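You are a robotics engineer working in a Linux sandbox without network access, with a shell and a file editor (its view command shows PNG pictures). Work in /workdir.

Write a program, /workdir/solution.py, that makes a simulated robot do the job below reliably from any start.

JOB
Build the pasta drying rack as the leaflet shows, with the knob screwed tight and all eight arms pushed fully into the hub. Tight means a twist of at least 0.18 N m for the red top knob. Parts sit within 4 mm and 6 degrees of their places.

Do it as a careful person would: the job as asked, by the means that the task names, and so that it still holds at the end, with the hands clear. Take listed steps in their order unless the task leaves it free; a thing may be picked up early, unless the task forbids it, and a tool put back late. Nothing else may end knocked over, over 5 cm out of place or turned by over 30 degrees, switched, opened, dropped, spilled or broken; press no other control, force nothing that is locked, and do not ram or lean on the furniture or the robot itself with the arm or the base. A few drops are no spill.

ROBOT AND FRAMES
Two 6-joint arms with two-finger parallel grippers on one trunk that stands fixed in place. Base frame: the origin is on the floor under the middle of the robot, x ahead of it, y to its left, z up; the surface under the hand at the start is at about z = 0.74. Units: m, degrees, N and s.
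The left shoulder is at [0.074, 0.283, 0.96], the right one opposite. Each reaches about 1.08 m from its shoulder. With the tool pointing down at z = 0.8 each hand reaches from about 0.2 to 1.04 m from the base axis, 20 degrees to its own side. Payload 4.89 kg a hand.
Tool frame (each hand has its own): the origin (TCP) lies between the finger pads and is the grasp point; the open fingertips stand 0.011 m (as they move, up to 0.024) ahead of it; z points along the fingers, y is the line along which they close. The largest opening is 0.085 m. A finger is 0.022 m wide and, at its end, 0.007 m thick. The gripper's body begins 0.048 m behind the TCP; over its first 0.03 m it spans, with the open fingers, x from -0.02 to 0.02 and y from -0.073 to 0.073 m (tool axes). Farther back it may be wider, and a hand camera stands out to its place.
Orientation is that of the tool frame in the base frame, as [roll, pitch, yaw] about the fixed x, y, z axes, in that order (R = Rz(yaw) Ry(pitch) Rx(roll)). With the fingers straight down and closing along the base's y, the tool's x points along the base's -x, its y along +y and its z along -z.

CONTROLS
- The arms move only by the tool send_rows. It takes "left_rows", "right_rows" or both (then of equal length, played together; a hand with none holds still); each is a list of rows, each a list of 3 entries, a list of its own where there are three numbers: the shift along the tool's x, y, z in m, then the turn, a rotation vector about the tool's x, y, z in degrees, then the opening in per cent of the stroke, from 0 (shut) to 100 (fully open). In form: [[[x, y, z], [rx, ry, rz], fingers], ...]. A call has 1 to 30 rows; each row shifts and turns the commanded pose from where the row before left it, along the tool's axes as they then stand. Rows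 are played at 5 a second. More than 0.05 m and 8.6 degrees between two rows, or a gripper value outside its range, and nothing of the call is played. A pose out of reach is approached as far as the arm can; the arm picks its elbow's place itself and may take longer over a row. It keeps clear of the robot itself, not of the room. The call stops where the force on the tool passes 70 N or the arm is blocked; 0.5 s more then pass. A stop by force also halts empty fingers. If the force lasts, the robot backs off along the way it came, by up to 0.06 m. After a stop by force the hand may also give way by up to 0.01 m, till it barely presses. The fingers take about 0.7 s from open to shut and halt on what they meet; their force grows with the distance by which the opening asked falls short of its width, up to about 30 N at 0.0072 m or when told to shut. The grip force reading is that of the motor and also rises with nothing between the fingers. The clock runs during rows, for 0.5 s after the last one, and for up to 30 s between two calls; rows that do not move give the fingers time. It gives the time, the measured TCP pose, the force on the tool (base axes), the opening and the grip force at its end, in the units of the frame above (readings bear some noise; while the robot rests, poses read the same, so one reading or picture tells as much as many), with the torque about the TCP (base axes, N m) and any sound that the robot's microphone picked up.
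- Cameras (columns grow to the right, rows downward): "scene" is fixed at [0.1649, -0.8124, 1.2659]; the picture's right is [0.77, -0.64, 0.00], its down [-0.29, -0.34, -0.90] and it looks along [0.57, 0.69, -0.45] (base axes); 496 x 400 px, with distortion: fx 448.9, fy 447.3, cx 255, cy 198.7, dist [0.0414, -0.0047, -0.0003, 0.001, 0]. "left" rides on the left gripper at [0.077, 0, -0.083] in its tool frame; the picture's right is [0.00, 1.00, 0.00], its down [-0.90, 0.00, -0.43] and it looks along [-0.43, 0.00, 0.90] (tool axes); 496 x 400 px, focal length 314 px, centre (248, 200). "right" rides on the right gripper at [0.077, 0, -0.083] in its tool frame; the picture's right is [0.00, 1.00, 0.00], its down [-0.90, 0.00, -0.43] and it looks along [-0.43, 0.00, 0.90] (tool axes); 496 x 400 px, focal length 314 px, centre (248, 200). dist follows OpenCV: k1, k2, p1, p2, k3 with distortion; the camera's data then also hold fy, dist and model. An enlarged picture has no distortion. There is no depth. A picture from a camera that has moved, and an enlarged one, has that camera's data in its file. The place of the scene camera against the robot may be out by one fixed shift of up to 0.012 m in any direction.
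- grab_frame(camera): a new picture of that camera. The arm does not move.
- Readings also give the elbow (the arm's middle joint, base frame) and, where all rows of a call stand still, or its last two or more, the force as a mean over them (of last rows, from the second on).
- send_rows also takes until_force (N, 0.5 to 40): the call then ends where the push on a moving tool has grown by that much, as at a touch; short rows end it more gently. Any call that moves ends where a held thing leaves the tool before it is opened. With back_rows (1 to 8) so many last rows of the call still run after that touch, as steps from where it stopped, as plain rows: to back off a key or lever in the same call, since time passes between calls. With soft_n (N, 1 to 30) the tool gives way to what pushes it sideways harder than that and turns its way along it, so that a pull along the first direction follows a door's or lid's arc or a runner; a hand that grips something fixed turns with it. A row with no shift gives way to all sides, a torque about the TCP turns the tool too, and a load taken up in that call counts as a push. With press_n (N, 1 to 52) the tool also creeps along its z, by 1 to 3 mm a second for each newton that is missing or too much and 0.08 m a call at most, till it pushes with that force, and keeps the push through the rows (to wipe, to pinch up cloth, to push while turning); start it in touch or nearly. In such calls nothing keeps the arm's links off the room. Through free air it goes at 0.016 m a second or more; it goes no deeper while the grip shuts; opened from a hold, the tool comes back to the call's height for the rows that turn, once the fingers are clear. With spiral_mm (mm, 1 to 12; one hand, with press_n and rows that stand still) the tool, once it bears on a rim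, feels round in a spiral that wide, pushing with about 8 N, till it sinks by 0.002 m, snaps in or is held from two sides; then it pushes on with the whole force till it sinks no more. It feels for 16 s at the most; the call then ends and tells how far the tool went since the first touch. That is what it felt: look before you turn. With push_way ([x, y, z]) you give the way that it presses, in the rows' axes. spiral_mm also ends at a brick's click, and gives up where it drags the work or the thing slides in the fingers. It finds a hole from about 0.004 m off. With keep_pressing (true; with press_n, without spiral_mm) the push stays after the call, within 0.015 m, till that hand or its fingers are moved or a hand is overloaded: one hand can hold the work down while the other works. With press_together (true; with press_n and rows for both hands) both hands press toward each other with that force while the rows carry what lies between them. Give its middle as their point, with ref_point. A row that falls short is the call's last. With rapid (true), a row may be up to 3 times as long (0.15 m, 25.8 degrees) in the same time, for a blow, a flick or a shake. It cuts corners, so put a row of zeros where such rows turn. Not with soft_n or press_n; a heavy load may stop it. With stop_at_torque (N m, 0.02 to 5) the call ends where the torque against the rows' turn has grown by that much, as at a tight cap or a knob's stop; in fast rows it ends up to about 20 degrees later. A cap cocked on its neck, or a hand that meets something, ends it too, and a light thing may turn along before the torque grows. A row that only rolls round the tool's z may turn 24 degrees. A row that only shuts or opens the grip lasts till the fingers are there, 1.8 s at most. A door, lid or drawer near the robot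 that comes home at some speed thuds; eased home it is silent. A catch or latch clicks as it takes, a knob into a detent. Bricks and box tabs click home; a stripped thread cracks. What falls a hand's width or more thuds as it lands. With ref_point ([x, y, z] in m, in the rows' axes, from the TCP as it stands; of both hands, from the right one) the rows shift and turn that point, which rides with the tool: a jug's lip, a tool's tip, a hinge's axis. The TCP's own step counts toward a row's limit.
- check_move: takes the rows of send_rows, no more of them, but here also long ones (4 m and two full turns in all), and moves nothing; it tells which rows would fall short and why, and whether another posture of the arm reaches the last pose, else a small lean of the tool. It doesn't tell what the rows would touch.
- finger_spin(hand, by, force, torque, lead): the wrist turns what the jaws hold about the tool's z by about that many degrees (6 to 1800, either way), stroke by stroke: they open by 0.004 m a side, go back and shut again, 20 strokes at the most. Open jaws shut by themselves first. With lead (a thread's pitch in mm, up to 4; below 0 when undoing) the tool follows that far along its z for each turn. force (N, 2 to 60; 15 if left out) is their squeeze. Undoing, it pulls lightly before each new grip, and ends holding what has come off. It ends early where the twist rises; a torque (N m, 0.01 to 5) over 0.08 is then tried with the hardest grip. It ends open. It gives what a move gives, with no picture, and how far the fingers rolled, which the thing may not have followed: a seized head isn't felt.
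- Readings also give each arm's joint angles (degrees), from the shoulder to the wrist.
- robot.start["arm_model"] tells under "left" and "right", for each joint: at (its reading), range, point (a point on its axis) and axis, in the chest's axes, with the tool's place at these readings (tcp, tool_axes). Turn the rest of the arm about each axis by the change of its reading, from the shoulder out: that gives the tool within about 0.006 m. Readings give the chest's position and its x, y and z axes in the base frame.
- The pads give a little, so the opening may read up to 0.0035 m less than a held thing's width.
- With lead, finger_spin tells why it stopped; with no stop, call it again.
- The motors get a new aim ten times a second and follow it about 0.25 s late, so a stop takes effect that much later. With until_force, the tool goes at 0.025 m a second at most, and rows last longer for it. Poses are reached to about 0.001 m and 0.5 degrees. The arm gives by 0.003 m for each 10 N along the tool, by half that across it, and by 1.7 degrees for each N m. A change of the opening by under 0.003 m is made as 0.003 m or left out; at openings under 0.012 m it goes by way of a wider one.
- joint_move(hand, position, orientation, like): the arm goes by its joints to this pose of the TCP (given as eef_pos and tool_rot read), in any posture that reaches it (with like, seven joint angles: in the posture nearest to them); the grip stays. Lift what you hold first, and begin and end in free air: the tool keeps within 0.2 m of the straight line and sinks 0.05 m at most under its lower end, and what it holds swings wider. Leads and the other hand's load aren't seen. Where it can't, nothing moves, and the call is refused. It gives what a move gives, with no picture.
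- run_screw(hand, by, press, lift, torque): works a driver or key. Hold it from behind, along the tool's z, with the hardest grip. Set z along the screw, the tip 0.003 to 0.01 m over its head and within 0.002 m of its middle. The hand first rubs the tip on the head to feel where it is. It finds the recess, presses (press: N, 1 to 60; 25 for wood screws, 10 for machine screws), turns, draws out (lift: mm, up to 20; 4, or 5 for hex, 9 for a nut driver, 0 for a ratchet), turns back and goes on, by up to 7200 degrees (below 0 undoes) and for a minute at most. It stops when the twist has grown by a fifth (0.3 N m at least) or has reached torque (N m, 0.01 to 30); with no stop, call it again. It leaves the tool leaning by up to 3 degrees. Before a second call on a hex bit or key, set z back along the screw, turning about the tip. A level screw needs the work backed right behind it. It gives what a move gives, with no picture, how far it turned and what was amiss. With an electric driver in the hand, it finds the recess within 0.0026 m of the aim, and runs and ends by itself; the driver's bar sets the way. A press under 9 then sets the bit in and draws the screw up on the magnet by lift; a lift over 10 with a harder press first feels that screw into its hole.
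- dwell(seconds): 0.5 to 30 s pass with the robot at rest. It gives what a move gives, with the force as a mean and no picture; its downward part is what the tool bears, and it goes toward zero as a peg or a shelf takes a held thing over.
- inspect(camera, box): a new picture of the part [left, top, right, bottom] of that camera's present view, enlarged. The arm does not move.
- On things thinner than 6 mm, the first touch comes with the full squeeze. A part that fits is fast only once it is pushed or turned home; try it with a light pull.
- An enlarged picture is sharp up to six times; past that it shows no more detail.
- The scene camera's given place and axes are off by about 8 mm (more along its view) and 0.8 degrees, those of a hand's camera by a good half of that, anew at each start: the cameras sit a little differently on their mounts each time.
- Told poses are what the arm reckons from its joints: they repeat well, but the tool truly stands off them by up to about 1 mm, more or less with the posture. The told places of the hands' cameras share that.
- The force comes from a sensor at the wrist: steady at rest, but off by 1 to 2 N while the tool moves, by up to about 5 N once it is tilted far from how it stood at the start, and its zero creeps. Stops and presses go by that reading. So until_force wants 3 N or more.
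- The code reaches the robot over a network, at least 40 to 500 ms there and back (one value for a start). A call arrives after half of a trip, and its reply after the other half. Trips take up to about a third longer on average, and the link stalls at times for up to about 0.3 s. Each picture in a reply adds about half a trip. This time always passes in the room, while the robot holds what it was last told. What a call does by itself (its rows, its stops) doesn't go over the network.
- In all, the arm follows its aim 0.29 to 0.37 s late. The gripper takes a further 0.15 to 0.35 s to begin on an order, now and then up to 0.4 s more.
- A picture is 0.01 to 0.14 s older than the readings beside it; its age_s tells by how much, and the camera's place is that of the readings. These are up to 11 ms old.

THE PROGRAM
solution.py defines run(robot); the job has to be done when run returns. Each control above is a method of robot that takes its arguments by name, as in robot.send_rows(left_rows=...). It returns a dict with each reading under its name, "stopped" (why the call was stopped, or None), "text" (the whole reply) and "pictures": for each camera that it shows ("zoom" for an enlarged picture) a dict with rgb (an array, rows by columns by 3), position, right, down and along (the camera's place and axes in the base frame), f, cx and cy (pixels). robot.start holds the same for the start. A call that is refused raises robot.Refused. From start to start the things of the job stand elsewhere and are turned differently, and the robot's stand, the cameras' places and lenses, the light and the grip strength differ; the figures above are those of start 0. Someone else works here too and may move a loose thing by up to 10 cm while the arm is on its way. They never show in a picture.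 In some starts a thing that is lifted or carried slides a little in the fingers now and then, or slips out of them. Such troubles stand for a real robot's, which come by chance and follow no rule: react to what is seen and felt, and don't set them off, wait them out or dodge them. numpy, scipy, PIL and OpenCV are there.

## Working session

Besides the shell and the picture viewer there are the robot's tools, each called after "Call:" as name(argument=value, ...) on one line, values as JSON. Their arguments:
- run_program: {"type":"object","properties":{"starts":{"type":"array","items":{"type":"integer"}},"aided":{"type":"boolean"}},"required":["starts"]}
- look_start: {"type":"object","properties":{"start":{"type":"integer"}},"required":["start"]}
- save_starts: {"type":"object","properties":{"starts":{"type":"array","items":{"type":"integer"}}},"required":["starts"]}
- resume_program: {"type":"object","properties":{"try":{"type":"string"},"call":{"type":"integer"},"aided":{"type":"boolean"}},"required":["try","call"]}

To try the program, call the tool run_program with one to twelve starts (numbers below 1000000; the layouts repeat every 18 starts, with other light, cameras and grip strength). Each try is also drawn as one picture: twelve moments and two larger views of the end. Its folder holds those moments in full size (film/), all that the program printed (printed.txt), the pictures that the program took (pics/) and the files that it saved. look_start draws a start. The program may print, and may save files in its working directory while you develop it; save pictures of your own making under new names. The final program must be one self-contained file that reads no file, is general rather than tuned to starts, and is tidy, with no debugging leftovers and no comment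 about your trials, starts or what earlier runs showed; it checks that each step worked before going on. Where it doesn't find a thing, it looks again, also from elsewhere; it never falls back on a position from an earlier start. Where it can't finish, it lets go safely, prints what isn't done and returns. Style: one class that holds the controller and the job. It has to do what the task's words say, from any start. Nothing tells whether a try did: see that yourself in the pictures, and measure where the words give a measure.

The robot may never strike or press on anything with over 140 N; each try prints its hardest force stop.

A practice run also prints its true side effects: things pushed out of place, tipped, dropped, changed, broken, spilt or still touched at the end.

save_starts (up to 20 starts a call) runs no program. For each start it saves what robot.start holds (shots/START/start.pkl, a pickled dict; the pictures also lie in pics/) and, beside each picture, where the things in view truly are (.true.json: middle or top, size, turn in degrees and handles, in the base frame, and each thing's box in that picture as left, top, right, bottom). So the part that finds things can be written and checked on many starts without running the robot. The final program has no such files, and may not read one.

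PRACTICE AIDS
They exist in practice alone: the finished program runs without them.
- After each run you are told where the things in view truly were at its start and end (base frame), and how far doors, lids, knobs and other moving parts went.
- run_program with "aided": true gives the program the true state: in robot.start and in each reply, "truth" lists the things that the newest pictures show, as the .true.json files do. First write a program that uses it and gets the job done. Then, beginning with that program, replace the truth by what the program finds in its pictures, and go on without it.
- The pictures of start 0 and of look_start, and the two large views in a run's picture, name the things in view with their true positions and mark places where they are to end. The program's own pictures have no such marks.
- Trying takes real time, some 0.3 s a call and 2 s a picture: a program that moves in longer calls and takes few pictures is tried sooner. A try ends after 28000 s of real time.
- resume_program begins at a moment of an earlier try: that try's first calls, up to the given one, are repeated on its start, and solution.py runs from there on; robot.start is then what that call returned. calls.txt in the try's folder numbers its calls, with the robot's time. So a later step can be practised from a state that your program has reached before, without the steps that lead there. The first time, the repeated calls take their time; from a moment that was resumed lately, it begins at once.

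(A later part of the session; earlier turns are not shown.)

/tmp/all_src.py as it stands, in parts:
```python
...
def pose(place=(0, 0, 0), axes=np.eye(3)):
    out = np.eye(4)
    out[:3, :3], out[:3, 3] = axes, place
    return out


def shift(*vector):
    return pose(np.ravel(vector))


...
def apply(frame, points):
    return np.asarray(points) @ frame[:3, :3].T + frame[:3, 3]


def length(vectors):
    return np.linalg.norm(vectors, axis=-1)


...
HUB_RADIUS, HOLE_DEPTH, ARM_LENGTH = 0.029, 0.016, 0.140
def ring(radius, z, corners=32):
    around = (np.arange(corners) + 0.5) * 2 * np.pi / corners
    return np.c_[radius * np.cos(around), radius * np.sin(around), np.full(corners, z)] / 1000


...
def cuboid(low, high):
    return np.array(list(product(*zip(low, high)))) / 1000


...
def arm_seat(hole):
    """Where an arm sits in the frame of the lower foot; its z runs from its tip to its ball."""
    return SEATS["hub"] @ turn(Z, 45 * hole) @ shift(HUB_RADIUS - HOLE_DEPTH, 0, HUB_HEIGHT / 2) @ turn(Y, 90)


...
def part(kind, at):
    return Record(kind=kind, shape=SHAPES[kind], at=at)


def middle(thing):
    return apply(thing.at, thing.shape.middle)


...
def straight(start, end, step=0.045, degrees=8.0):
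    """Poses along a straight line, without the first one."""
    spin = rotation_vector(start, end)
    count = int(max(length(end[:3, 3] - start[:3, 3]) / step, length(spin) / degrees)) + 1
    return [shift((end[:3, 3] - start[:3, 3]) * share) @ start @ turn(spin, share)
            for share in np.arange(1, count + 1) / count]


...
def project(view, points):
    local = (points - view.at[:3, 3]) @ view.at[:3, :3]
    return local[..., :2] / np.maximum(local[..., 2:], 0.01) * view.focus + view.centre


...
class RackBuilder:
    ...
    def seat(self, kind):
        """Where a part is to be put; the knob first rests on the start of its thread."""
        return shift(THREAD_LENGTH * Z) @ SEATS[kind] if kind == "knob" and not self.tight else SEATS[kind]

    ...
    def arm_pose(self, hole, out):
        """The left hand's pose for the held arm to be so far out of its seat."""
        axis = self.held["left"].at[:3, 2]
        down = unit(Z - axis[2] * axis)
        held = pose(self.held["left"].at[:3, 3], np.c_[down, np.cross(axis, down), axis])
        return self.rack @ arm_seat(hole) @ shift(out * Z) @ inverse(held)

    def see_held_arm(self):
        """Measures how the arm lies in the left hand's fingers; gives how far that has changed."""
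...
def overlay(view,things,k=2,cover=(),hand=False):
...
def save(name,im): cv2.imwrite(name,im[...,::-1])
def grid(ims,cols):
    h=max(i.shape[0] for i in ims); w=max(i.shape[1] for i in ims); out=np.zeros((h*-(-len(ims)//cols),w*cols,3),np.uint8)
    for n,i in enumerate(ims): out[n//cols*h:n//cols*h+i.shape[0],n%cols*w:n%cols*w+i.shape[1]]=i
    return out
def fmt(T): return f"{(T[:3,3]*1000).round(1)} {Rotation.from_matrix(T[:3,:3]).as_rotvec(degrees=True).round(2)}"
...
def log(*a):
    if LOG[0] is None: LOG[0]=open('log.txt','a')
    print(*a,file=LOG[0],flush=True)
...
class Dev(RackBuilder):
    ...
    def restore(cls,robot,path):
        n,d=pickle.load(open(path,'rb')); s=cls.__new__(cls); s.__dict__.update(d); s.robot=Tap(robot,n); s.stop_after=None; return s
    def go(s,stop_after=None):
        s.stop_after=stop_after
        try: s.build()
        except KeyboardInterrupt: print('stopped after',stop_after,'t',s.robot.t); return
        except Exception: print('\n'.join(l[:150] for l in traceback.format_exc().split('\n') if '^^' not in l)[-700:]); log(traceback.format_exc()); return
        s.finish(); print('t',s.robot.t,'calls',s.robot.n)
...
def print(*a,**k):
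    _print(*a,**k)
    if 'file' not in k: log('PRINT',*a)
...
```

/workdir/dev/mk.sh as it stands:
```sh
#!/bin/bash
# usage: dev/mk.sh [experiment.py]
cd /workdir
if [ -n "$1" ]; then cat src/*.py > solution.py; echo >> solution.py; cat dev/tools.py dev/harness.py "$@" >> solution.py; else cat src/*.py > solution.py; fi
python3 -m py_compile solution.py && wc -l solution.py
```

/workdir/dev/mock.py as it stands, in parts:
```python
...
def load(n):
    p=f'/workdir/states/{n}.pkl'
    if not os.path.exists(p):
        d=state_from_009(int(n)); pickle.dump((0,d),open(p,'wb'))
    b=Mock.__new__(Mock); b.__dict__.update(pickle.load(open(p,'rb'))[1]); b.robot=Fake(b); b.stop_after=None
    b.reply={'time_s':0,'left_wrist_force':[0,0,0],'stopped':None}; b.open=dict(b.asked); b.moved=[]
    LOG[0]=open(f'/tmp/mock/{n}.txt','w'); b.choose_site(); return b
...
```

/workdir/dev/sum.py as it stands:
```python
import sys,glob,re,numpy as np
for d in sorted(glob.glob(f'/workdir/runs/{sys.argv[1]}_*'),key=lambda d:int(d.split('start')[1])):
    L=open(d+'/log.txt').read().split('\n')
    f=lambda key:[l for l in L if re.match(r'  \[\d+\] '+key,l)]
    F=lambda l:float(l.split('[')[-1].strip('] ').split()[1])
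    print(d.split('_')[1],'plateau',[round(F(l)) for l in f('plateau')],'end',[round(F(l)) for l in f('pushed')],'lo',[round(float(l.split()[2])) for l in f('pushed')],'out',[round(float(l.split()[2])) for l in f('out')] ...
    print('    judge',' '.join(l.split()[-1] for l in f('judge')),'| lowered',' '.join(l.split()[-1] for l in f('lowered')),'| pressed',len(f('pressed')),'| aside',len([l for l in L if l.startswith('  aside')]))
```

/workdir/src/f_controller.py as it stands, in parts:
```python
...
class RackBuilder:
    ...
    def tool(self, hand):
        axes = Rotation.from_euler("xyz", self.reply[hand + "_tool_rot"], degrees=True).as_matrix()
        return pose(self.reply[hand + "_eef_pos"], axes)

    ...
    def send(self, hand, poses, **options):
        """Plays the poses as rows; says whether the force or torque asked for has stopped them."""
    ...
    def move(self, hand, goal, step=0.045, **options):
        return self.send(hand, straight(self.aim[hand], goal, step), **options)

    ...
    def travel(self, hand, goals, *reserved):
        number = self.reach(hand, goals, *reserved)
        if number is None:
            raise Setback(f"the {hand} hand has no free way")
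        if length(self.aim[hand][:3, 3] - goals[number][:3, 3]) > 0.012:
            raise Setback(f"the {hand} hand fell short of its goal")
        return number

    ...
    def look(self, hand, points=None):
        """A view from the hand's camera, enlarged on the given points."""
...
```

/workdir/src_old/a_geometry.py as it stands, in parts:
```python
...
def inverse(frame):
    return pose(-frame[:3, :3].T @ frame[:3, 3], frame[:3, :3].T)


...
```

```bash
cd /workdir && python3 dev/sum.py 024; python3 dev/sum.py 022; grep -n "CHECKPOINT\|done" runs/024_start40/log.txt; ls runs/024_start40 | head -80
```

```text
start40 plateau [22, 23, 18, 22, 21, 22, 24, 23] end [28, 32, 25, 27, 30, 26, 28, 30] lo [6, 0, 7, 5, 8, 4, 5, 7] out [18, 18, 17, 16, 18, 17]
    judge -0.1 0.5 -0.2 0.2 0.1 | lowered 14.2 14.0 13.6 11.8 0.5 25.4 20.0 0.8 0.5 0.4 0.9 | pressed 0 | aside 9
start41 plateau [] end [] lo [] out []
    judge -0.3 0.3 | lowered 13.5 1.3 27.7 27.7 27.7 27.5 28.0 26.4 26.0 3.8 25.6 10.6 1.4 | pressed 0 | aside 12
start42 plateau [7, 6, 8, 9, 10, 19, 7, 20, 20, 18, 24, 16, 23] end [19, 20, 21, 20, 22, 22, 20, 22, 20, 23, 24, 23, 24] lo [0, 0, 0, 0, 0, 1, -1, 0, -1, 4, -5, 4, -4] out [1, 1, 1, 1, 1, 2, 0, 15, 14]
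    judge 0.1 0.3 -0.0 0.3 0.2 2.1 0.5 0.2 0.3 -0.5 0.4 -0.6 | lowered 1.3 10.8 1.4 1.3 1.0 1.1 | pressed 0 | aside 5
start43 plateau [14, 15, 11, 12, 13, 10, 16, 14, 14, 12, 7, 13, 18] end [12, 12, 13, 15, 19, 18, 18, 20, 21, 16, 20, 18, 18] lo [-3, -3, -2, 0, 2, 0, 0, 3, -5, -2, 1, 1, 0] out [11, 1, 5, 1, 13, 3, 1, 1, 1, 1]
    judge -0.4 0.5 -0.9 0.1 0.2 0.2 0.5 -0.5 3.8 1.2 -0.5 -0.1 -0.5 0.0 | lowered 0.2 26.0 25.8 19.0 -0.8 0.5 0.9 7.1 7.0 5.2 -9.9 | pressed 1 | aside 10
start44 plateau [21, 12, 15, 13, 18, 8, 7, 8, 22, 20] end [28, 18, 18, 19, 20, 21, 21, 22, 23, 22] lo [6, 0, 0, 0, 0, 1, 0, 0, 2, 1] out [15, 0, 0, 0, 0, 0, 0, 0, 0]
    judge -0.0 0.4 0.1 0.2 0.2 -0.0 0.2 0.1 0.4 -0.4 0.2 -0.3 0.3 | lowered 26.6 13.9 13.5 11.5 12.6 0.1 1.1 0.9 0.8 1.0 | pressed 0 | aside 5
start45 plateau [] end [] lo [] out []
    judge 0.1 0.5 -0.3 | lowered 15.4 1.3 24.4 8.4 0.7 0.6 25.0 23.3 14.2 -1.5 | pressed 0 | aside 6
start0 plateau [] end [1, -5, 0, 0, -5, 2, 0, 0, 0, 0, 0, 1, 1, 2, 0, 1, 1, -5, 0, 1, 0, 1, 0, 0, 0, 1, 0, 0, 1, 0, 1, 1, 1, 0, 0, 0, 0, 1, 1, 1, 0] lo [0, 13, 13, 13, 9, 9, 9, 14, 15, 15, 16, 15, 16, 0, 3, 2, 3, 14, 14, 14, 12, 12, 12, 0, 7, 7, 7, 0, 20, 20, 20, 13, 13, 13, 12, 12, 12, 13, 13, 13, -1] out []
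    judge 0.4 0.6 0.2 0.1 -0.1 0.2 0.3 0.1 0.1 0.3 0.1 0.1 0.6 | lowered 0.4 24.5 0.8 0.7 0.7 1.5 | pressed 0 | aside 7
start38 plateau [] end [0, -1, 0, 1, 1, 1, 0, 0, 1, 1, 1, 2, 2, 1, 2, 2, 1, 1, 1] lo [16, 13, 13, 0, 16, 16, 16, 12, 12, 12, 14, 13, 13, 14, 14, 14, 12, 13, 13] out []
    judge -0.2 -0.6 -0.3 0.3 0.2 -0.4 | lowered 12.6 0.4 25.3 22.4 0.8 1.2 25.7 0.3 0.6 | pressed 0 | aside 5
16:CHECKPOINT stock call 26 t 51.2
127:  [128] done  lay down the lower foot
128:CHECKPOINT 128 call 128 t 240.8
165:  [158] done  fit the upper foot
166:CHECKPOINT 158 call 158 t 298.9
193:  [180] done  fit the post
194:CHECKPOINT 180 call 180 t 341.5
217:  [200] done  fit the hub
218:CHECKPOINT 200 call 200 t 383.6
241:  [220] done  fit the collar
242:CHECKPOINT 220 call 220 t 420.0
265:  [240] done  fit the knob
266:CHECKPOINT 240 call 240 t 454.3
286:  [258] done  tighten the knob
287:CHECKPOINT 258 call 258 t 639.2
577:PRINT Not done: push in arm 1, push in arm 2, push in arm 3, push in arm 4, push in arm 5, push in arm 6, push in arm 7, push in arm 8.
calls.txt
ck_128.pkl
ck_158.pkl
ck_180.pkl
ck_200.pkl
ck_220.pkl
ck_240.pkl
ck_258.pkl
ck_stock.pkl
film
film.png
log.txt
pics
printed.txt
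solution.py
v026_1stock.jpg
v029_2confirm.jpg
v032_3confirm.jpg
v042_4confirm.jpg
v045_5confirm.jpg
v054_6confirm.jpg
v057_7confirm.jpg
v066_8confirm.jpg
v069_9confirm.jpg
v079_0confirm.jpg
v082_1confirm.jpg
v092_2confirm.jpg
v095_3confirm.jpg
v104_4confirm.jpg
v107_5confirm.jpg
v116_6confirm.jpg
v119_7confirm.jpg
v128_8confirm.jpg
v130_0confirm.jpg
v133_1confirm.jpg
v141_2measure.jpg
v141_3measure.jpg
v141_4measure.jpg
v152_0measure.jpg
v152_1measure.jpg
v152_9measure.jpg
v158_3measure.jpg
v158_4measure.jpg
v161_7confirm.jpg
v164_8confirm.jpg
v172_0measure.jpg
v172_1measure.jpg
v172_9measure.jpg
v180_5measure.jpg
v180_6measure.jpg
v183_9confirm.jpg
v186_0confirm.jpg
v194_1measure.jpg
v194_2measure.jpg
v194_3measure.jpg
v200_5measure.jpg
v200_6measure.jpg
v203_9confirm.jpg
v206_0confirm.jpg
v214_1measure.jpg
v214_2measure.jpg
v214_3measure.jpg
v220_5measure.jpg
v220_6measure.jpg
v223_9confirm.jpg
v226_0confirm.jpg
v234_1measure.jpg
v234_2measure.jpg
v234_3measure.jpg
v240_5measure.jpg
v240_6measure.jpg
v242_9measure.jpg
v258_0measure.jpg
v261_3measure.jpg
v267_4measure.jpg
v269_5confirm.jpg
v272_6confirm.jpg
v276_7held.jpg
v278_8held.jpg
v283_1held.jpg
```

```bash
cd /workdir && awk '/done  tighten/{f=1} f' runs/024_start40/log.txt | head -90 | cut -c1-220
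```

```text
  [258] done  tighten the knob
CHECKPOINT 258 call 258 t 639.2
    [259] t=643.3 L15 [ 420  359 1100] F [0 0 0] o=85.1  
    [260] t=649.4 R27 [ 722 -187 1078] F [0 0 0] o=80.1  
  [261] measure right hub:1.00/268 err[ 0.6  0.  -0.3]
    [262] t=650.6 R2 [ 722 -188 1032] F [0 1 1] o=80.1  
    [263] t=652.3 R1 [ 722 -188 1007] F [0 0 0] o=80.1 {'until_force': 6} 
    [264] t=654.4 R1 [ 722 -188 1007] F [0 0 1] o=58.1  
    [265] t=656.7 R8 [ 719 -188 1008] F [0 0 0] o=58.1  
    [266] t=660.6 L16 [ 718  -80 1075] F [-1  1  0] o=85.1  
  [267] measure left hub:0.97/214 err[-0.5  0.1  0.2]
    [268] t=663.6 L11 [777  31 874] F [0 0 1] o=33.7  
  [269] confirm left arm:0.99/249 err[0.  0.4 0.4]
    [270] t=664.8 L2 [765  28 806] F [0 0 1] o=33.7  
    [271] t=667.1 L1 [757  25 766] F [0 0 1] o=33.7 {'until_force': 6} 
  [272] confirm left arm:1.00/280 err[0.3 0.4 0.8]
    [273] t=668.7 L1 [758  25 766] F [0 0 2] o=9.9  
    [274] t=670.0 L3 [758  25 821] F [0 0 0] o=9.9  
    [275] t=672.7 L10 [ 718  -42 1002] F [0 0 0] o=9.9  
  [276] held left arm:0.72/192 err[-0.9  0.3 -0.2]
    [277] t=673.7 L1 [719 -46 998] F [0 1 0] o=9.9  
  [278] held left arm:0.72/191 err[-0.9  0.   0.5]
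    [279] t=675.2 L3 [718 -76 998] F [0 1 0] o=9.9  
    [280] t=677.8 L10 [719 -87 998] F [-1 22  1] o=9.9  
  [280] plateau  [-1.1 22.4  0.9]
    [281] t=680.1 L8 [719 -99 998] F [-1 28  0] o=9.9  
  [281] pushed  6.1 [-1.3 28.2  0. ]
    [282] t=681.4 L3 [718 -95 998] F [ 0 14 -4] o=9.9  
  [283] held left arm:0.76/204 err[-0.4  0.1  1.6]
  [283] out  18.0 [-0.3 14.3 -4. ]
    [284] t=683.6 L7 [718 -67 998] F [0 1 0] o=9.9  
  [285] held left arm:0.74/212 err[-0.   0.8 -0.1]
    [286] t=684.9 L2 [720 -86 998] F [0 1 0] o=9.9  
    [287] t=687.5 L10 [721 -96 999] F [-2 23  4] o=9.9  
  [287] plateau  [-2.  23.2  3.8]
    [288] t=690.6 L12 [ 721 -117  998] F [ 0 32  1] o=9.7  
  [288] pushed  0.0 [-0.2 31.9  1.2]
    [289] t=692.1 L4 [ 720 -111  997] F [ 0 13 -1] o=9.7  
  [290] held left arm:0.42/184 err[ -0.5 -16.    0.6]
PRINT Setback: the arm does not lie well in the fingers.
  FREE HANDS
    [291] t=693.1 L1 [ 720 -111  997] F [ 1 13 -1] o=9.7  
    [292] t=696.6 L14 [745   8 816] F [0 0 1] o=9.7  
    [293] t=697.5 L1 [745  19 788] F [0 0 0] o=9.7  
    [294] t=700.0 L9 [745  19 766] F [0 0 2] o=9.7 {'until_force': 4} stopped in row 9 (left hand): the force on the tool changed by as much as was asked; the commanded pose now lies on the row's line, as far along as th
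    [295] t=701.3 L1 [745  19 766] F [0 0 1] o=19.6  
    [296] t=702.4 L2 [757  25 835] F [0 0 0] o=19.6  
    [297] t=703.7 R1 [ 719 -189 1008] F [-1  0  0] o=78.1  
    [298] t=704.8 R2 [ 718 -215 1073] F [-1  0  0] o=78.1  
    [299] t=709.6 L21 [ 421  362 1098] F [1 0 0] o=19.6  
    [300] t=713.0 R13 [ 647 -479 1143] F [ 0  0 -1] o=85.1  
    [302] t=715.3 R8 [ 649 -189 1140] F [0 0 0] o=85.1  
    [304] t=718.3 R11 [ 417 -458 1102] F [0 0 0] o=85.1  
    [305] t=720.6 L8 [ 651  382 1138] F [-1  0  1] o=84.7  
    [307] t=723.1 L8 [ 650   92 1139] F [0 0 1] o=84.7  
  [308] rack left rack:0.88/611
    [309] t=726.8 L13 [ 712  -96 1191] F [0 1 0] o=84.7  
    [311] t=730.2 L13 [ 625 -174 1191] F [ 0  1 -1] o=84.7  
  [312] rack left rack:0.92/1107
  [312] on_rack left arm:0.05/174 err[  49.9 -220.4  236.1]
  [312] on_rack left arm:0.06/283 err[  20.2 -151.3  235.1]
  [312] on_rack left arm:0.07/308 err[ -50.2 -138.1  235.3]
  [312] on_rack left arm:0.01/423 err[  78.1 -147.7  236.5]
  [312] on_rack left arm:0.12/278 err[  64.  -218.3  235.3]
  [312] on_rack left arm:0.01/358 err[  76.7 -285.1  236.1]
  [312] on_rack left arm:0.01/250 err[ -48.1 -317.1  236.2]
  [312] on_rack left arm:0.00/201 err[  11.  -279.3  236.4]
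  [312] stock right tray:0.70/476 block:0.90/163 arm:1.00/212 arm:1.00/225 arm:0.99/211 arm:0.96/198 arm:0.98/193 arm:0.99/134 arm:0.96/166 arm:1.00/133
    [313] t=741.3 L18 [ 421  362 1099] F [0 0 0] o=84.7  
    [314] t=744.6 R13 [ 719 -200 1079] F [-1  0  0] o=80.1  
  [315] measure right hub:1.00/265 err[-0.3 -0.1 -0.4]
    [316] t=745.8 R2 [ 719 -201 1034] F [0 0 0] o=80.1  
    [317] t=747.5 R1 [ 719 -200 1008] F [-1  0  0] o=80.1 {'until_force': 6} 
    [318] t=749.6 R1 [ 719 -201 1009] F [-1  0  0] o=58.1  
    [319] t=751.9 R8 [ 719 -201 1009] F [-1  0  0] o=58.1  
    [320] t=755.9 L16 [ 719  -89 1077] F [0 0 0] o=84.7  
  [321] measure left hub:0.96/211 err[-0.6  0.3 -0. ]
    [322] t=758.9 L11 [786  36 876] F [-1  1  1] o=34.1  
  [323] confirm left arm:0.99/246 err[-0.3  1.   0.5]
    [324] t=760.1 L2 [773  31 807] F [0 0 1] o=34.1  
    [325] t=762.4 L1 [767  28 768] F [0 0 1] o=34.1 {'until_force': 6} 
  [326] confirm left arm:1.00/272 err[-0.2  1.1  0.7]
    [327] t=764.0 L1 [767  28 768] F [0 1 1] o=9.9  
    [328] t=765.3 L3 [766  28 823] F [0 0 0] o=9.9  
    [329] t=768.2 L11 [ 719  -58 1003] F [0 1 0] o=9.9  
  [330] held left arm:0.71/197 err[-0.7  0.1 -0.4]
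    [331] t=769.7 L3 [ 719  -89 1002] F [0 1 0] o=9.9  
    [332] t=772.4 L10 [ 720 -101 1002] F [-2 18  1] o=9.9  
  [332] plateau  [-1.5 18.4  0.6]
    [333] t=774.7 L8 [ 721 -114 1002] F [-2 25  2] o=9.9  
```

```bash
cd /workdir && cat dev/tools.py | head -60; ls shots | head -30; python3 - <<'E'
import json,glob
f=sorted(glob.glob('/workdir/shots/0/pics/*left*.true.json'))[0]
d=json.load(open(f))
print(json.dumps(d)[:1500])
E
ls runs/024_start40/pics | tail -5; tail -5 runs/024_start40/calls.txt | cut -c1-200
```

```text
# ---- development helpers (never part of the final program)
import pickle
NAMES={'lower rack foot':'lower foot','upper rack foot':'upper foot','turned rack post':'post','red rack hub':'hub','wooden collar':'collar','drying arm':'arm','red top knob':'knob'}
def from_truth(truth):
    out=[]
    for t in truth:
        k=NAMES.get(t['name'])
        if not k: continue
        c=np.array(t['centre'],float); y=t['yaw']
        if k=='upper foot': R=turn(Z,y+90); m=0.014
        elif k=='post': R=turn(Z,y)@turn(Y,90); m=0.1126
        elif k=='arm': R=turn(Z,y)@turn(Y,90); m=0.07
        else: R=turn(Z,y); m=SHAPES[k].middle[2]
        out.append(part(k,shift(c)@R@shift(0,0,-m)))
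    return out
def overlay(view,things,k=2,cover=(),hand=False):
    im=cv2.resize(view.rgb.clip(0,255).astype(np.uint8),None,fx=k,fy=k,interpolation=cv2.INTER_CUBIC)
    for t in things:
        P,N,red=outline(t,view,[o for o in list(things)+list(cover) if o is not t])
        for u in project(view,apply(t.at,P))*k-.5: cv2.circle(im,(int(round(u[0])),int(round(u[1]))),1,(0,255,255),-1)
    if hand:
        for c in view.cover:
            for s in c.shape.solids[:6]:
                h=cv2.convexHull((project(view,apply(c.at,s.corners))*k).astype(np.int32)); cv2.polylines(im,[h],True,(255,255,0),1)
    return im
def save(name,im): cv2.imwrite(name,im[...,::-1])
def grid(ims,cols):
    h=max(i.shape[0] for i in ims); w=max(i.shape[1] for i in ims); out=np.zeros((h*-(-len(ims)//cols),w*cols,3),np.uint8)
    for n,i in enumerate(ims): out[n//cols*h:n//cols*h+i.shape[0],n%cols*w:n%cols*w+i.shape[1]]=i
    return out
def fmt(T): return f"{(T[:3,3]*1000).round(1)} {Rotation.from_matrix(T[:3,:3]).as_rotvec(degrees=True).round(2)}"
np.set_printoptions(suppress=True,linewidth=200)
0
1
10
11
12
13
14
15
16
17
2
3
4
5
6
7
8
9
{"time_s": 0.0, "things": [{"name": "lower rack foot", "centre": [0.763, -0.024, 0.754], "size": [0.22, 0.036, 0.028], "yaw": -92.0, "tilt": 0, "foot_top_z": [0.74, 0.768], "box": [0, 209, 76, 242]}, {"name": "upper rack foot", "centre": [0.748, -0.51, 0.754], "size": [0.036, 0.22, 0.028], "yaw": 85.0, "tilt": 0, "foot_top_z": [0.74, 0.768]}, {"name": "turned rack post", "centre": [0.908, -0.195, 0.757], "size": [0.034, 0.034, 0.279], "yaw": 162.0, "tilt": 90, "foot_top_z": [0.739, 0.774], "box": [0, 319, 7, 326]}, {"name": "red rack hub", "centre": [0.579, -0.216, 0.754], "size": [0.058, 0.058, 0.028], "yaw": -94.0, "tilt": 0, "foot_top_z": [0.74, 0.768]}, {"name":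 "wooden collar", "centre": [0.687, -0.308, 0.746], "size": [0.034, 0.034, 0.012], "yaw": 136.0, "tilt": 0, "foot_top_z": [0.74, 0.752]}, {"name": "drying arm", "centre": [0.725, 0.362, 0.761], "size": [0.14, 0.016, 0.016], "yaw": 180.0, "tilt": 0, "foot_top_z": [0.753, 0.769], "box": [258, 152, 270, 247]}, {"name": "drying arm", "centre": [0.772, 0.43, 0.746], "size": [0.14, 0.016, 0.016], "yaw": -23.0, "tilt": 15, "foot_top_z": [0.735, 0.757], "box": [284, 185, 334, 265]}, {"name": "drying arm", "centre": [0.578, 0.08, 0.746], "size": [0.14, 0.016, 0.016], "yaw": -52.0, "tilt": 15, "foot_top_z": [0.735, 0.757], "box": [0, 44, 69, 127]}, {"name": "drying arm", "centre": [0.891, 0.017, 0.746], "size": [0.14, 0.016, 0.016], "yaw": -143.0, "tilt": 15, "foot_top_z": [0.735, 0.757], "box": [7, 261, 70, 308]}, {"name": 
522_left.png
524_left.json
524_left.png
529_left.json
529_left.png
487 1044.0 s send_rows
488 1045.2 s send_rows
489 1046.5 s send_rows
490 1051.8 s send_rows
491 1055.1 s send_rows
```

View /workdir/runs/024_start40/v283_1held.jpg

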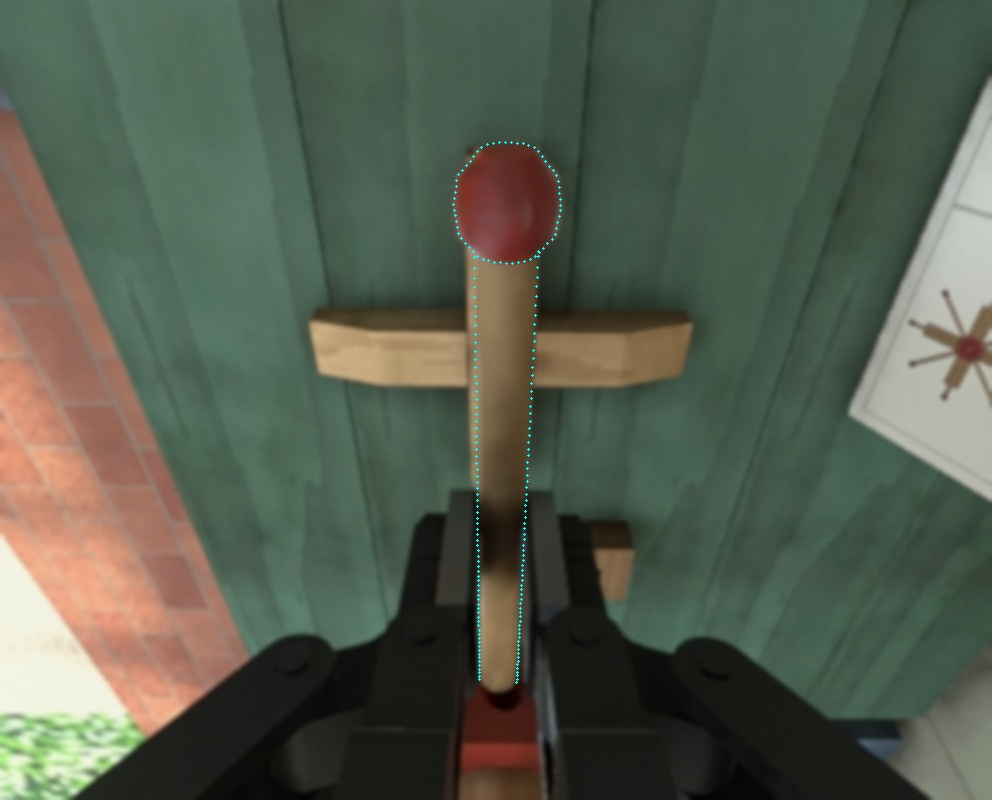

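```bash
cd /workdir && cat dev/mont.py; python3 - <<'E'
import cv2,glob,numpy as np
fs=sorted(glob.glob('runs/024_start40/v*held.jpg'))[:12]
ims=[]
for f in fs:
    im=cv2.imread(f)[480:800,400:600]; im=cv2.resize(im,None,fx=1.3,fy=1.3,interpolation=cv2.INTER_CUBIC); im=np.clip(im*1.5,0,255).astype(np.uint8); cv2.putText(im,f.split('/')[-1][:5],(2,14),0,.5,(255,255,255)); ims.append(im)
cv2.imwrite('m.png',np.vstack([np.hstack(ims[:6]),np.hstack(ims[6:12])]))
E
```

```text
import sys,glob
from PIL import Image,ImageDraw
def mont(fs,out,cols=4,scale=1):
    ims=[Image.open(f).convert('RGB') for f in fs]
    w,h=int(496*scale),int(400*scale)
    cols=min(cols,len(ims))
    W=Image.new('RGB',(w*cols,h*((len(ims)+cols-1)//cols)))
    for i,(f,im) in enumerate(zip(fs,ims)):
        k=min(w/im.width,h/im.height)
        im=im.resize((int(im.width*k),int(im.height*k)),Image.LANCZOS)
        ImageDraw.Draw(im).text((3,3),f.split('/')[-1],fill=(255,255,0))
        W.paste(im,(w*(i%cols),h*(i//cols)))
    W.save(out)
if __name__=='__main__':
    cols=int(sys.argv[1]); scale=float(sys.argv[2])
    mont(sys.argv[3:],'/workdir/m.png',cols,scale)
```

View /workdir/m.png

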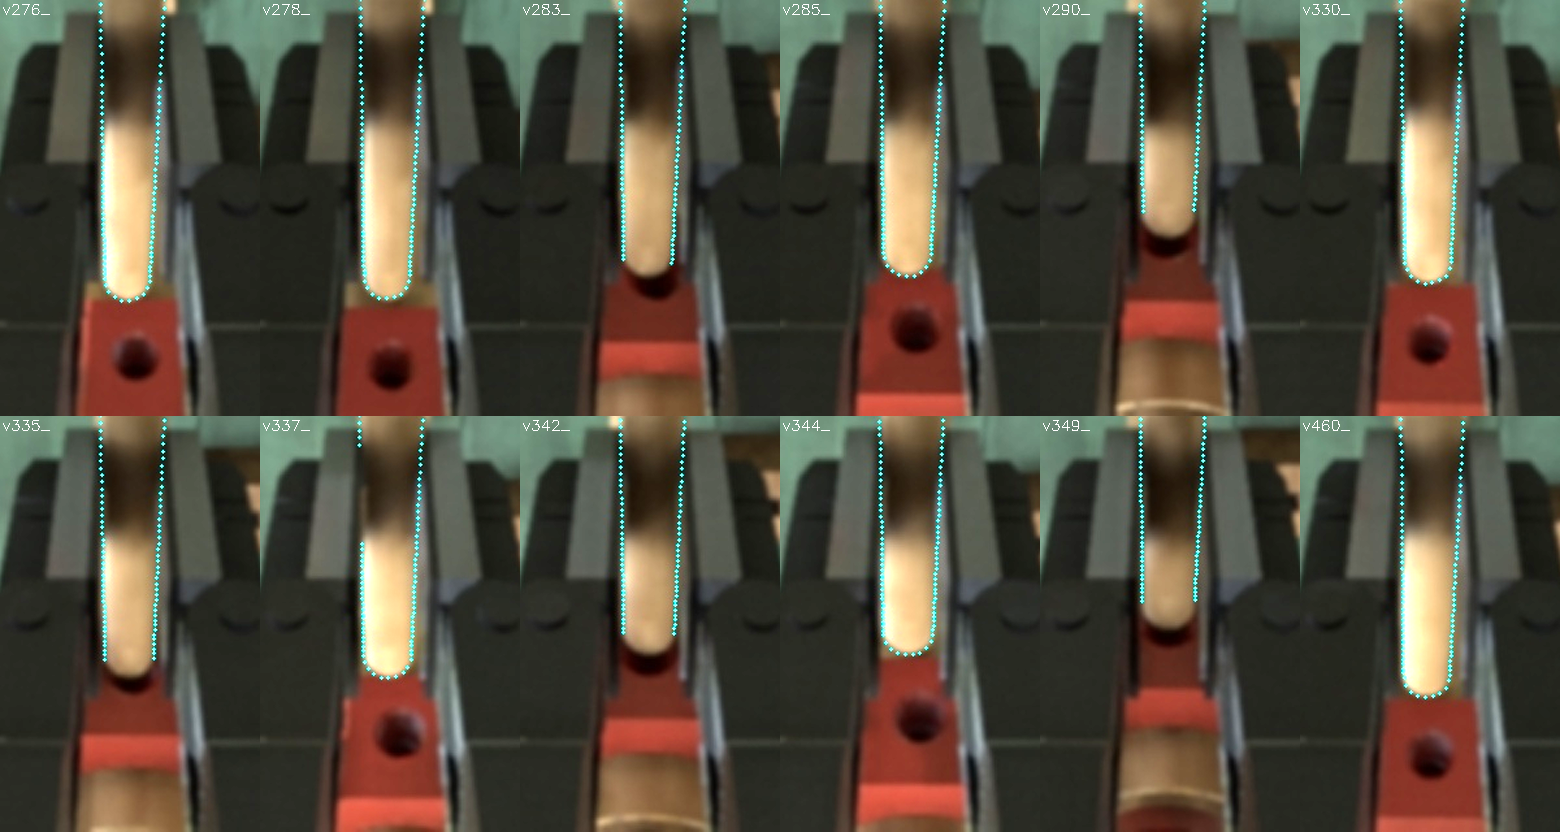

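```bash
cd /workdir && cat > dev/x10.py <<'E'
class X10(Dev):
    def ft(s,h):
        r=s.reply; return np.r_[r.get(h+'_mean force',r[h+'_wrist_force']),r[h+'_torque']]
    def push_arm(s,hole):
        h='left'; seat=s.rack@arm_seat(hole); out=seat[:3,2]
        s.travel(h,[s.arm_pose(hole,HOLE_DEPTH+0.035)])
        print('held0',fmt(s.held[h].at)); s.see_held_arm(); print('held1',fmt(s.held[h].at))
        ims=[]
        def shot(tag):
            zoom=apply(seat,HOLE_DEPTH*Z)+cuboid((-12,)*3,(12,)*3)
            v=s.look(h,zoom); est=part('arm',s.tool(h)@s.held[h].at)
            im=overlay(v,[est],1)
            for u in project(v,apply(seat,ring(5.1,16,24))): cv2.circle(im,(int(u[0]),int(u[1])),1,(255,255,0),-1)
            im=np.clip(im[:,140:360]*1.4,0,255).astype(np.uint8); cv2.putText(im,tag,(2,14),0,.5,(255,255,255))
            sc=s.robot.inspect(camera='scene',box=s.box)['pictures']['zoom']['rgb']
            ims.append(np.vstack([im,cv2.resize(sc,(220,177))])); save(f'sc_{len(ims)}.png',sc)
            q=min([q for q in s.robot.truth if q['name']=='drying arm'],key=lambda q:length(middle(est)-q['centre']))
            hub=[q for q in s.robot.truth if 'hub' in q['name']]
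            log('ARM',tag,'est mid',(middle(est)*1000).round(1),'ballz',round(1000*apply(est.at,0.132*Z)[2],1),'true',q['centre'],q['foot_top_z'],q['yaw'],'hub',[(q['centre'],q['foot_top_z'],q['yaw'],q['tilt']) for q in hub])
        sc=s.lens['scene']; cam=Record(at=pose(sc['position'],np.c_[sc['right'],sc['down'],sc['along']]),focus=sc['f'],centre=np.array([sc['cx'],sc['cy']]))
        c=project(cam,apply(seat,0.05*Z)); s.box=[int(c[0]-50),int(c[1]-40),int(c[0]+50),int(c[1]+40)]
        seated=s.arm_pose(hole,0); hold=s.tool('right')
        for dz in (0,0.0015,0.003):
            s.move(h,shift(dz*Z)@s.arm_pose(hole,HOLE_DEPTH+0.005),step=0.012)
            s.send(h,[s.aim[h]]*4); f0=s.ft(h); shot(f'dz{dz} 21')
            for d in np.arange(0.018,-0.012,-0.002):
                goal=shift(dz*Z)@s.arm_pose(hole,d)
                s.send(h,straight(s.aim[h],goal,0.0011)+[goal]*3)
                f=s.ft(h)-f0; given=(hold-s.tool('right'))[:3,3]@out; lo=(s.tool(h)-seated)[:3,3]@out+given
                tip=apply(s.tool(h)@s.held[h].at,np.zeros(3))
                print(f' {d*1000:.0f} lo {lo*1000:.1f} g {given*1000:.1f} F',f[:3].round(1),'tip',(apply(inverse(seat),tip)[:2]*1000).round(1),'Mtip',(f[3:]-np.cross(tip-s.tool(h)[:3,3],f[:3])).round(2),'R',((s.tool('right')-hold)[:3,3]*1000).round(1))
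                if round(d*1000) in (18,16,14): shot(f'{d*1000:.0f}')
                if f[:3]@out>16: break
            shot('end')
            if lo<0.010: break
        save('x10.png',grid(ims,5))
        raise KeyboardInterrupt
def run(robot):
    b=X10.restore(robot,'/workdir/runs/024_start40/ck_258.pkl'); b.go('arm 3')
E
dev/mk.sh dev/x10.py
```

```text
1910 solution.py
```

Call:
resume_program(try="024_start40", call=258, aided=true)

```text
start 40: the program ran to its end; ended at 731 s after 81 calls; force stops 0; side effects: pr hub is still touched; pr arm is still touched; picture: runs/025_start40/film.png
truly, at the start (base frame, m): lower rack foot middle [0.804, -0.04, 0.754], turned -156.0 degrees; upper rack foot middle [0.716, -0.256, 0.754], turned 98.0 degrees; turned rack post middle [0.932, -0.026, 0.757], turned 2.0 degrees; red rack hub middle [0.68, -0.42, 0.754], turned -122.0 degrees; wooden collar middle [0.97, -0.365, 0.746], turned -86.0 degrees; drying arm middle [0.716, 0.403, 0.746], turned 138.0 degrees; drying arm middle [0.57, 0.115, 0.746], turned 80.0 degrees; drying arm middle [0.828, 0.1, 0.746], turned -179.0 degrees; drying arm middle [0.78, 0.216, 0.746], turned -80.0 degrees; drying arm middle [0.574, 0.024, 0.746], turned -178.0 degrees; drying arm middle [0.692, 0.119, 0.751], turned -98.0 degrees; drying arm middle [0.559, -0.148, 0.746], turned 47.0 degrees; drying arm middle [0.608, -0.052, 0.746], turned 4.0 degrees; red top knob middle [0.659, -0.558, 0.755], turned -21.0 degrees
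truly, at the end (base frame, m): lower rack foot middle [0.72, -0.186, 0.754], turned -179.0 degrees; upper rack foot middle [0.72, -0.186, 0.754], turned -179.0 degrees; turned rack post middle [0.72, -0.187, 0.881], turned 0.0 degrees; red rack hub middle [0.72, -0.187, 0.982], turned 0.0 degrees; wooden collar middle [0.72, -0.186, 1.002], turned -11.0 degrees; drying arm middle [0.845, 0.22, 0.746], turned 98.0 degrees; drying arm middle [0.57, 0.115, 0.746], turned 80.0 degrees; drying arm middle [0.828, 0.1, 0.746], turned -179.0 degrees; drying arm middle [0.78, 0.216, 0.746], turned -80.0 degrees; drying arm middle [0.574, 0.024, 0.746], turned -178.0 degrees; drying arm middle [0.664, 0.077, 0.746], turned -179.0 degrees; drying arm middle [0.575, 0.31, 0.746], turned -93.0 degrees; drying arm middle [0.719, -0.103, 0.983], turned 90.0 degrees; red top knob middle [0.72, -0.187, 1.023], turned 51.0 degrees; leaflet middle [1.043, -0.039, 0.873], turned -89.0 degrees
  0.01] R [ 0.1 -0.4  0. ]
 16 lo 17.8 g 1.0 F [-1.1  5.6 -0. ] tip [0.8 1. ] Mtip [-0.   -0.01  0.02] R [ 0.4 -1.   0.1]
 14 lo 17.9 g 2.2 F [-0.8  8.8  0.1] tip [1.4 0.9] Mtip [ 0.04 -0.04  0.06] R [ 0.2 -2.2  0. ]
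 12 lo 17.6 g 2.7 F [-1.1 10.7  0.3] tip [1.3 0.6] Mtip [ 0.   -0.02  0.05] R [ 0.3 -2.7  0. ]
 10 lo 17.2 g 3.9 F [-1.  13.7  0.6] tip [1.6 0.5] Mtip [0.04 0.02 0.04] R [ 0.4 -3.9  0.1]
 8 lo 17.3 g 4.5 F [-1.  15.9  0.5] tip [2.2 0.4] Mtip [0.01 0.03 0.03] R [ 0.6 -4.5  0.1]
 6 lo 16.9 g 5.5 F [-0.9 18.  -0.1] tip [2.4 0.1] Mtip [ 0.04 -0.02  0.03] R [ 0.6 -5.5  0.2]
 18 lo 17.1 g 0.2 F [-0.2  0.6  0.3] tip [-0.8  1.6] Mtip [ 0.01  0.02 -0.01] R [ 0.  -0.2  0.4]
 16 lo 17.1 g 1.1 F [-0.4  4.4  0.5] tip [-0.4  1.3] Mtip [ 0.06 -0.02  0.03] R [ 0.1 -1.1  0.3]
 14 lo 16.9 g 1.8 F [-1.  8.  1.] tip [-0.6  1.2] Mtip [ 0.04 -0.01  0.04] R [ 0.4 -1.8  0.2]
 12 lo 17.0 g 2.4 F [-0.6 10.4  1.3] tip [-0.4  0.9] Mtip [ 0.08 -0.01  0.05] R [ 0.4 -2.4  0. ]
 10 lo 17.0 g 3.3 F [-1.  13.6  1.4] tip [0.5 0.8] Mtip [ 0.03 -0.04  0.05] R [ 0.4 -3.3  0.2]
 8 lo 16.8 g 4.5 F [-1.2 16.1  1.3] tip [1.1 0.5] Mtip [0.08 0.01 0.05] R [ 0.4 -4.5  0.1]
 18 lo 16.5 g 0.3 F [0.2 0.2 0.3] tip [-2.5  1.9] Mtip [ 0.    0.02 -0.03] R [ 0.  -0.3  0.5]
 16 lo 15.4 g 0.5 F [1.1 1.5 0.3] tip [-2.3  1.1] Mtip [ 0.05  0.01 -0.01] R [-0.1 -0.5  0.5]
 14 lo 14.6 g 0.8 F [1.8 4.  0.5] tip [-2.4  0.7] Mtip [-0.01  0.04 -0.03] R [-0.3 -0.8  0.5]
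 12 lo 13.9 g 1.4 F [2.3 6.7 0.9] tip [-2.3  0.2] Mtip [-0.03 -0.01 -0.04] R [-0.2 -1.4  0.5]
 10 lo 12.1 g 1.4 F [2.7 6.6 1. ] tip [-2.1  0.4] Mtip [-0.01  0.03 -0.05] R [-0.2 -1.4  0.5]
 8 lo 10.9 g 1.8 F [3.  7.9 1.2] tip [-2.2  0.1] Mtip [ 0.    0.02 -0.04] R [-0.3 -1.8  0.5]
 6 lo 8.8 g 1.9 F [1.8 8.2 1.1] tip [-2.2 -0.1] Mtip [-0.03 -0.02 -0.01] R [-0.1 -1.9  0.5]
 4 lo 6.8 g 1.9 F [3.  8.6 1.1] tip [-2.3  0.1] Mtip [ 0.04 -0.01 -0.05] R [-0.2 -1.9  0.5]
 2 lo 4.9 g 2.0 F [2.  8.8 0.9] tip [-2.4  0.2] Mtip [ 0.06 -0.05 -0.  ] R [-0.1 -2.   0.5]
 0 lo 2.4 g 1.9 F [1.9 8.5 0.4] tip [-2.4  0.1] Mtip [ 0.04 -0.02 -0.01] R [ 0.  -1.9  0.5]
 -2 lo 1.2 g 2.3 F [2.7 9.9 0.2] tip [-2.3  0. ] Mtip [-0.03 -0.01 -0.04] R [-0.1 -2.3  0.4]
 -4 lo 1.4 g 3.3 F [ 1.9 13.2  0.6] tip [-2.3  0.1] Mtip [-0.07  0.   -0.02] R [ 0.  -3.3  0.3]
 -6 lo 1.3 g 4.1 F [ 1.9 15.6  2.3] tip [-2.  -0.4] Mtip [-0.06 -0.01 -0.03] R [ 0.1 -4.1  0.3]
 -8 lo 1.0 g 4.9 F [ 1.4 18.2  2.1] tip [-2.1 -0.5] Mtip [-0.03 -0.01 -0.04] R [ 0.2 -4.9  0.1]
stopped after arm 3 t 730.4
```

```bash
cd /workdir && grep -E "held|ARM|PRINT  18" runs/025_start40/log.txt | cut -c1-260
```

```text
PRINT held0 [-70.5  -0.2  36.2] [140.13  -0.01 112.96]
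  [276] held left arm:0.73/190 err[-1.   0.2 -0.4]
PRINT held1 [-67.2  -0.2  32.2] [139.84  -0.04 113.28]
ARM dz0 21 est mid [717.7 -78.4 980.3] ballz 980.0 true [0.718, -0.081, 0.978] [0.968, 0.988] 90.0 hub [([0.72, -0.181, 0.982], [0.968, 0.996], 0.0, 0)]
PRINT  18 lo 17.9 g 0.4 F [-0.9  2.2  0.2] tip [1.  1.3] Mtip [ 0.01 -0.06  0.01] R [ 0.1 -0.4  0. ]
ARM 18 est mid [717.9 -80.7 981. ] ballz 980.8 true [0.718, -0.083, 0.979] [0.969, 0.988] 90.0 hub [([0.72, -0.182, 0.982], [0.968, 0.996], 0.0, 0)]
ARM 16 est mid [718.2 -81.2 981.7] ballz 982.0 true [0.718, -0.083, 0.979] [0.969, 0.989] 90.0 hub [([0.72, -0.182, 0.982], [0.968, 0.996], 0.0, 0)]
ARM 14 est mid [718.2 -82.3 981.3] ballz 981.9 true [0.718, -0.085, 0.979] [0.969, 0.989] 90.0 hub [([0.72, -0.184, 0.982], [0.968, 0.996], 0.0, 0)]
ARM end est mid [718.9 -86.4 981. ] ballz 982.2 true [0.719, -0.088, 0.978] [0.969, 0.988] 90.0 hub [([0.72, -0.187, 0.982], [0.968, 0.996], 0.0, 0)]
ARM dz0.0015 21 est mid [717.1 -78.5 982.7] ballz 982.6 true [0.717, -0.08, 0.98] [0.97, 0.99] 90.0 hub [([0.72, -0.182, 0.982], [0.968, 0.996], 0.0, 1)]
PRINT  18 lo 17.1 g 0.2 F [-0.2  0.6  0.3] tip [-0.8  1.6] Mtip [ 0.01  0.02 -0.01] R [ 0.  -0.2  0.4]
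ARM 18 est mid [717.5 -81.2 982.9] ballz 982.8 true [0.718, -0.083, 0.98] [0.97, 0.991] 90.0 hub [([0.72, -0.182, 0.982], [0.968, 0.996], 0.0, 1)]
ARM 16 est mid [717.8 -82.1 982.8] ballz 983.0 true [0.718, -0.084, 0.981] [0.97, 0.991] 90.0 hub [([0.72, -0.183, 0.982], [0.968, 0.996], 0.0, 0)]
ARM 14 est mid [717.9 -82.9 983.2] ballz 983.6 true [0.718, -0.085, 0.981] [0.97, 0.991] 90.0 hub [([0.72, -0.183, 0.982], [0.968, 0.996], 0.0, 0)]
ARM end est mid [718.6 -85.6 982.1] ballz 983.1 true [0.719, -0.087, 0.979] [0.97, 0.989] 90.0 hub [([0.72, -0.186, 0.982], [0.968, 0.996], 0.0, 0)]
ARM dz0.003 21 est mid [717.6 -78.5 984.1] ballz 984.0 true [0.718, -0.08, 0.982] [0.973, 0.991] 90.0 hub [([0.72, -0.182, 0.982], [0.968, 0.997], 0.0, 1)]
PRINT  18 lo 16.5 g 0.3 F [0.2 0.2 0.3] tip [-2.5  1.9] Mtip [ 0.    0.02 -0.03] R [ 0.  -0.3  0.5]
ARM 18 est mid [717.3 -81.9 984.6] ballz 984.5 true [0.718, -0.084, 0.982] [0.973, 0.991] 90.0 hub [([0.72, -0.182, 0.982], [0.968, 0.997], 0.0, 1)]
ARM 16 est mid [717.9 -83.2 984.6] ballz 984.6 true [0.718, -0.085, 0.982] [0.973, 0.991] 90.0 hub [([0.719, -0.182, 0.982], [0.968, 0.997], 0.0, 1)]
ARM 14 est mid [718.2 -84.3 984.8] ballz 985.0 true [0.718, -0.086, 0.982] [0.973, 0.991] 90.0 hub [([0.719, -0.183, 0.982], [0.968, 0.997], 0.0, 1)]
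ARM end est mid [ 719.3 -101.8  985.2] ballz 986.1 true [0.719, -0.103, 0.983] [0.973, 0.992] 90.0 hub [([0.72, -0.187, 0.982], [0.968, 0.996], 0.0, 0)]
```

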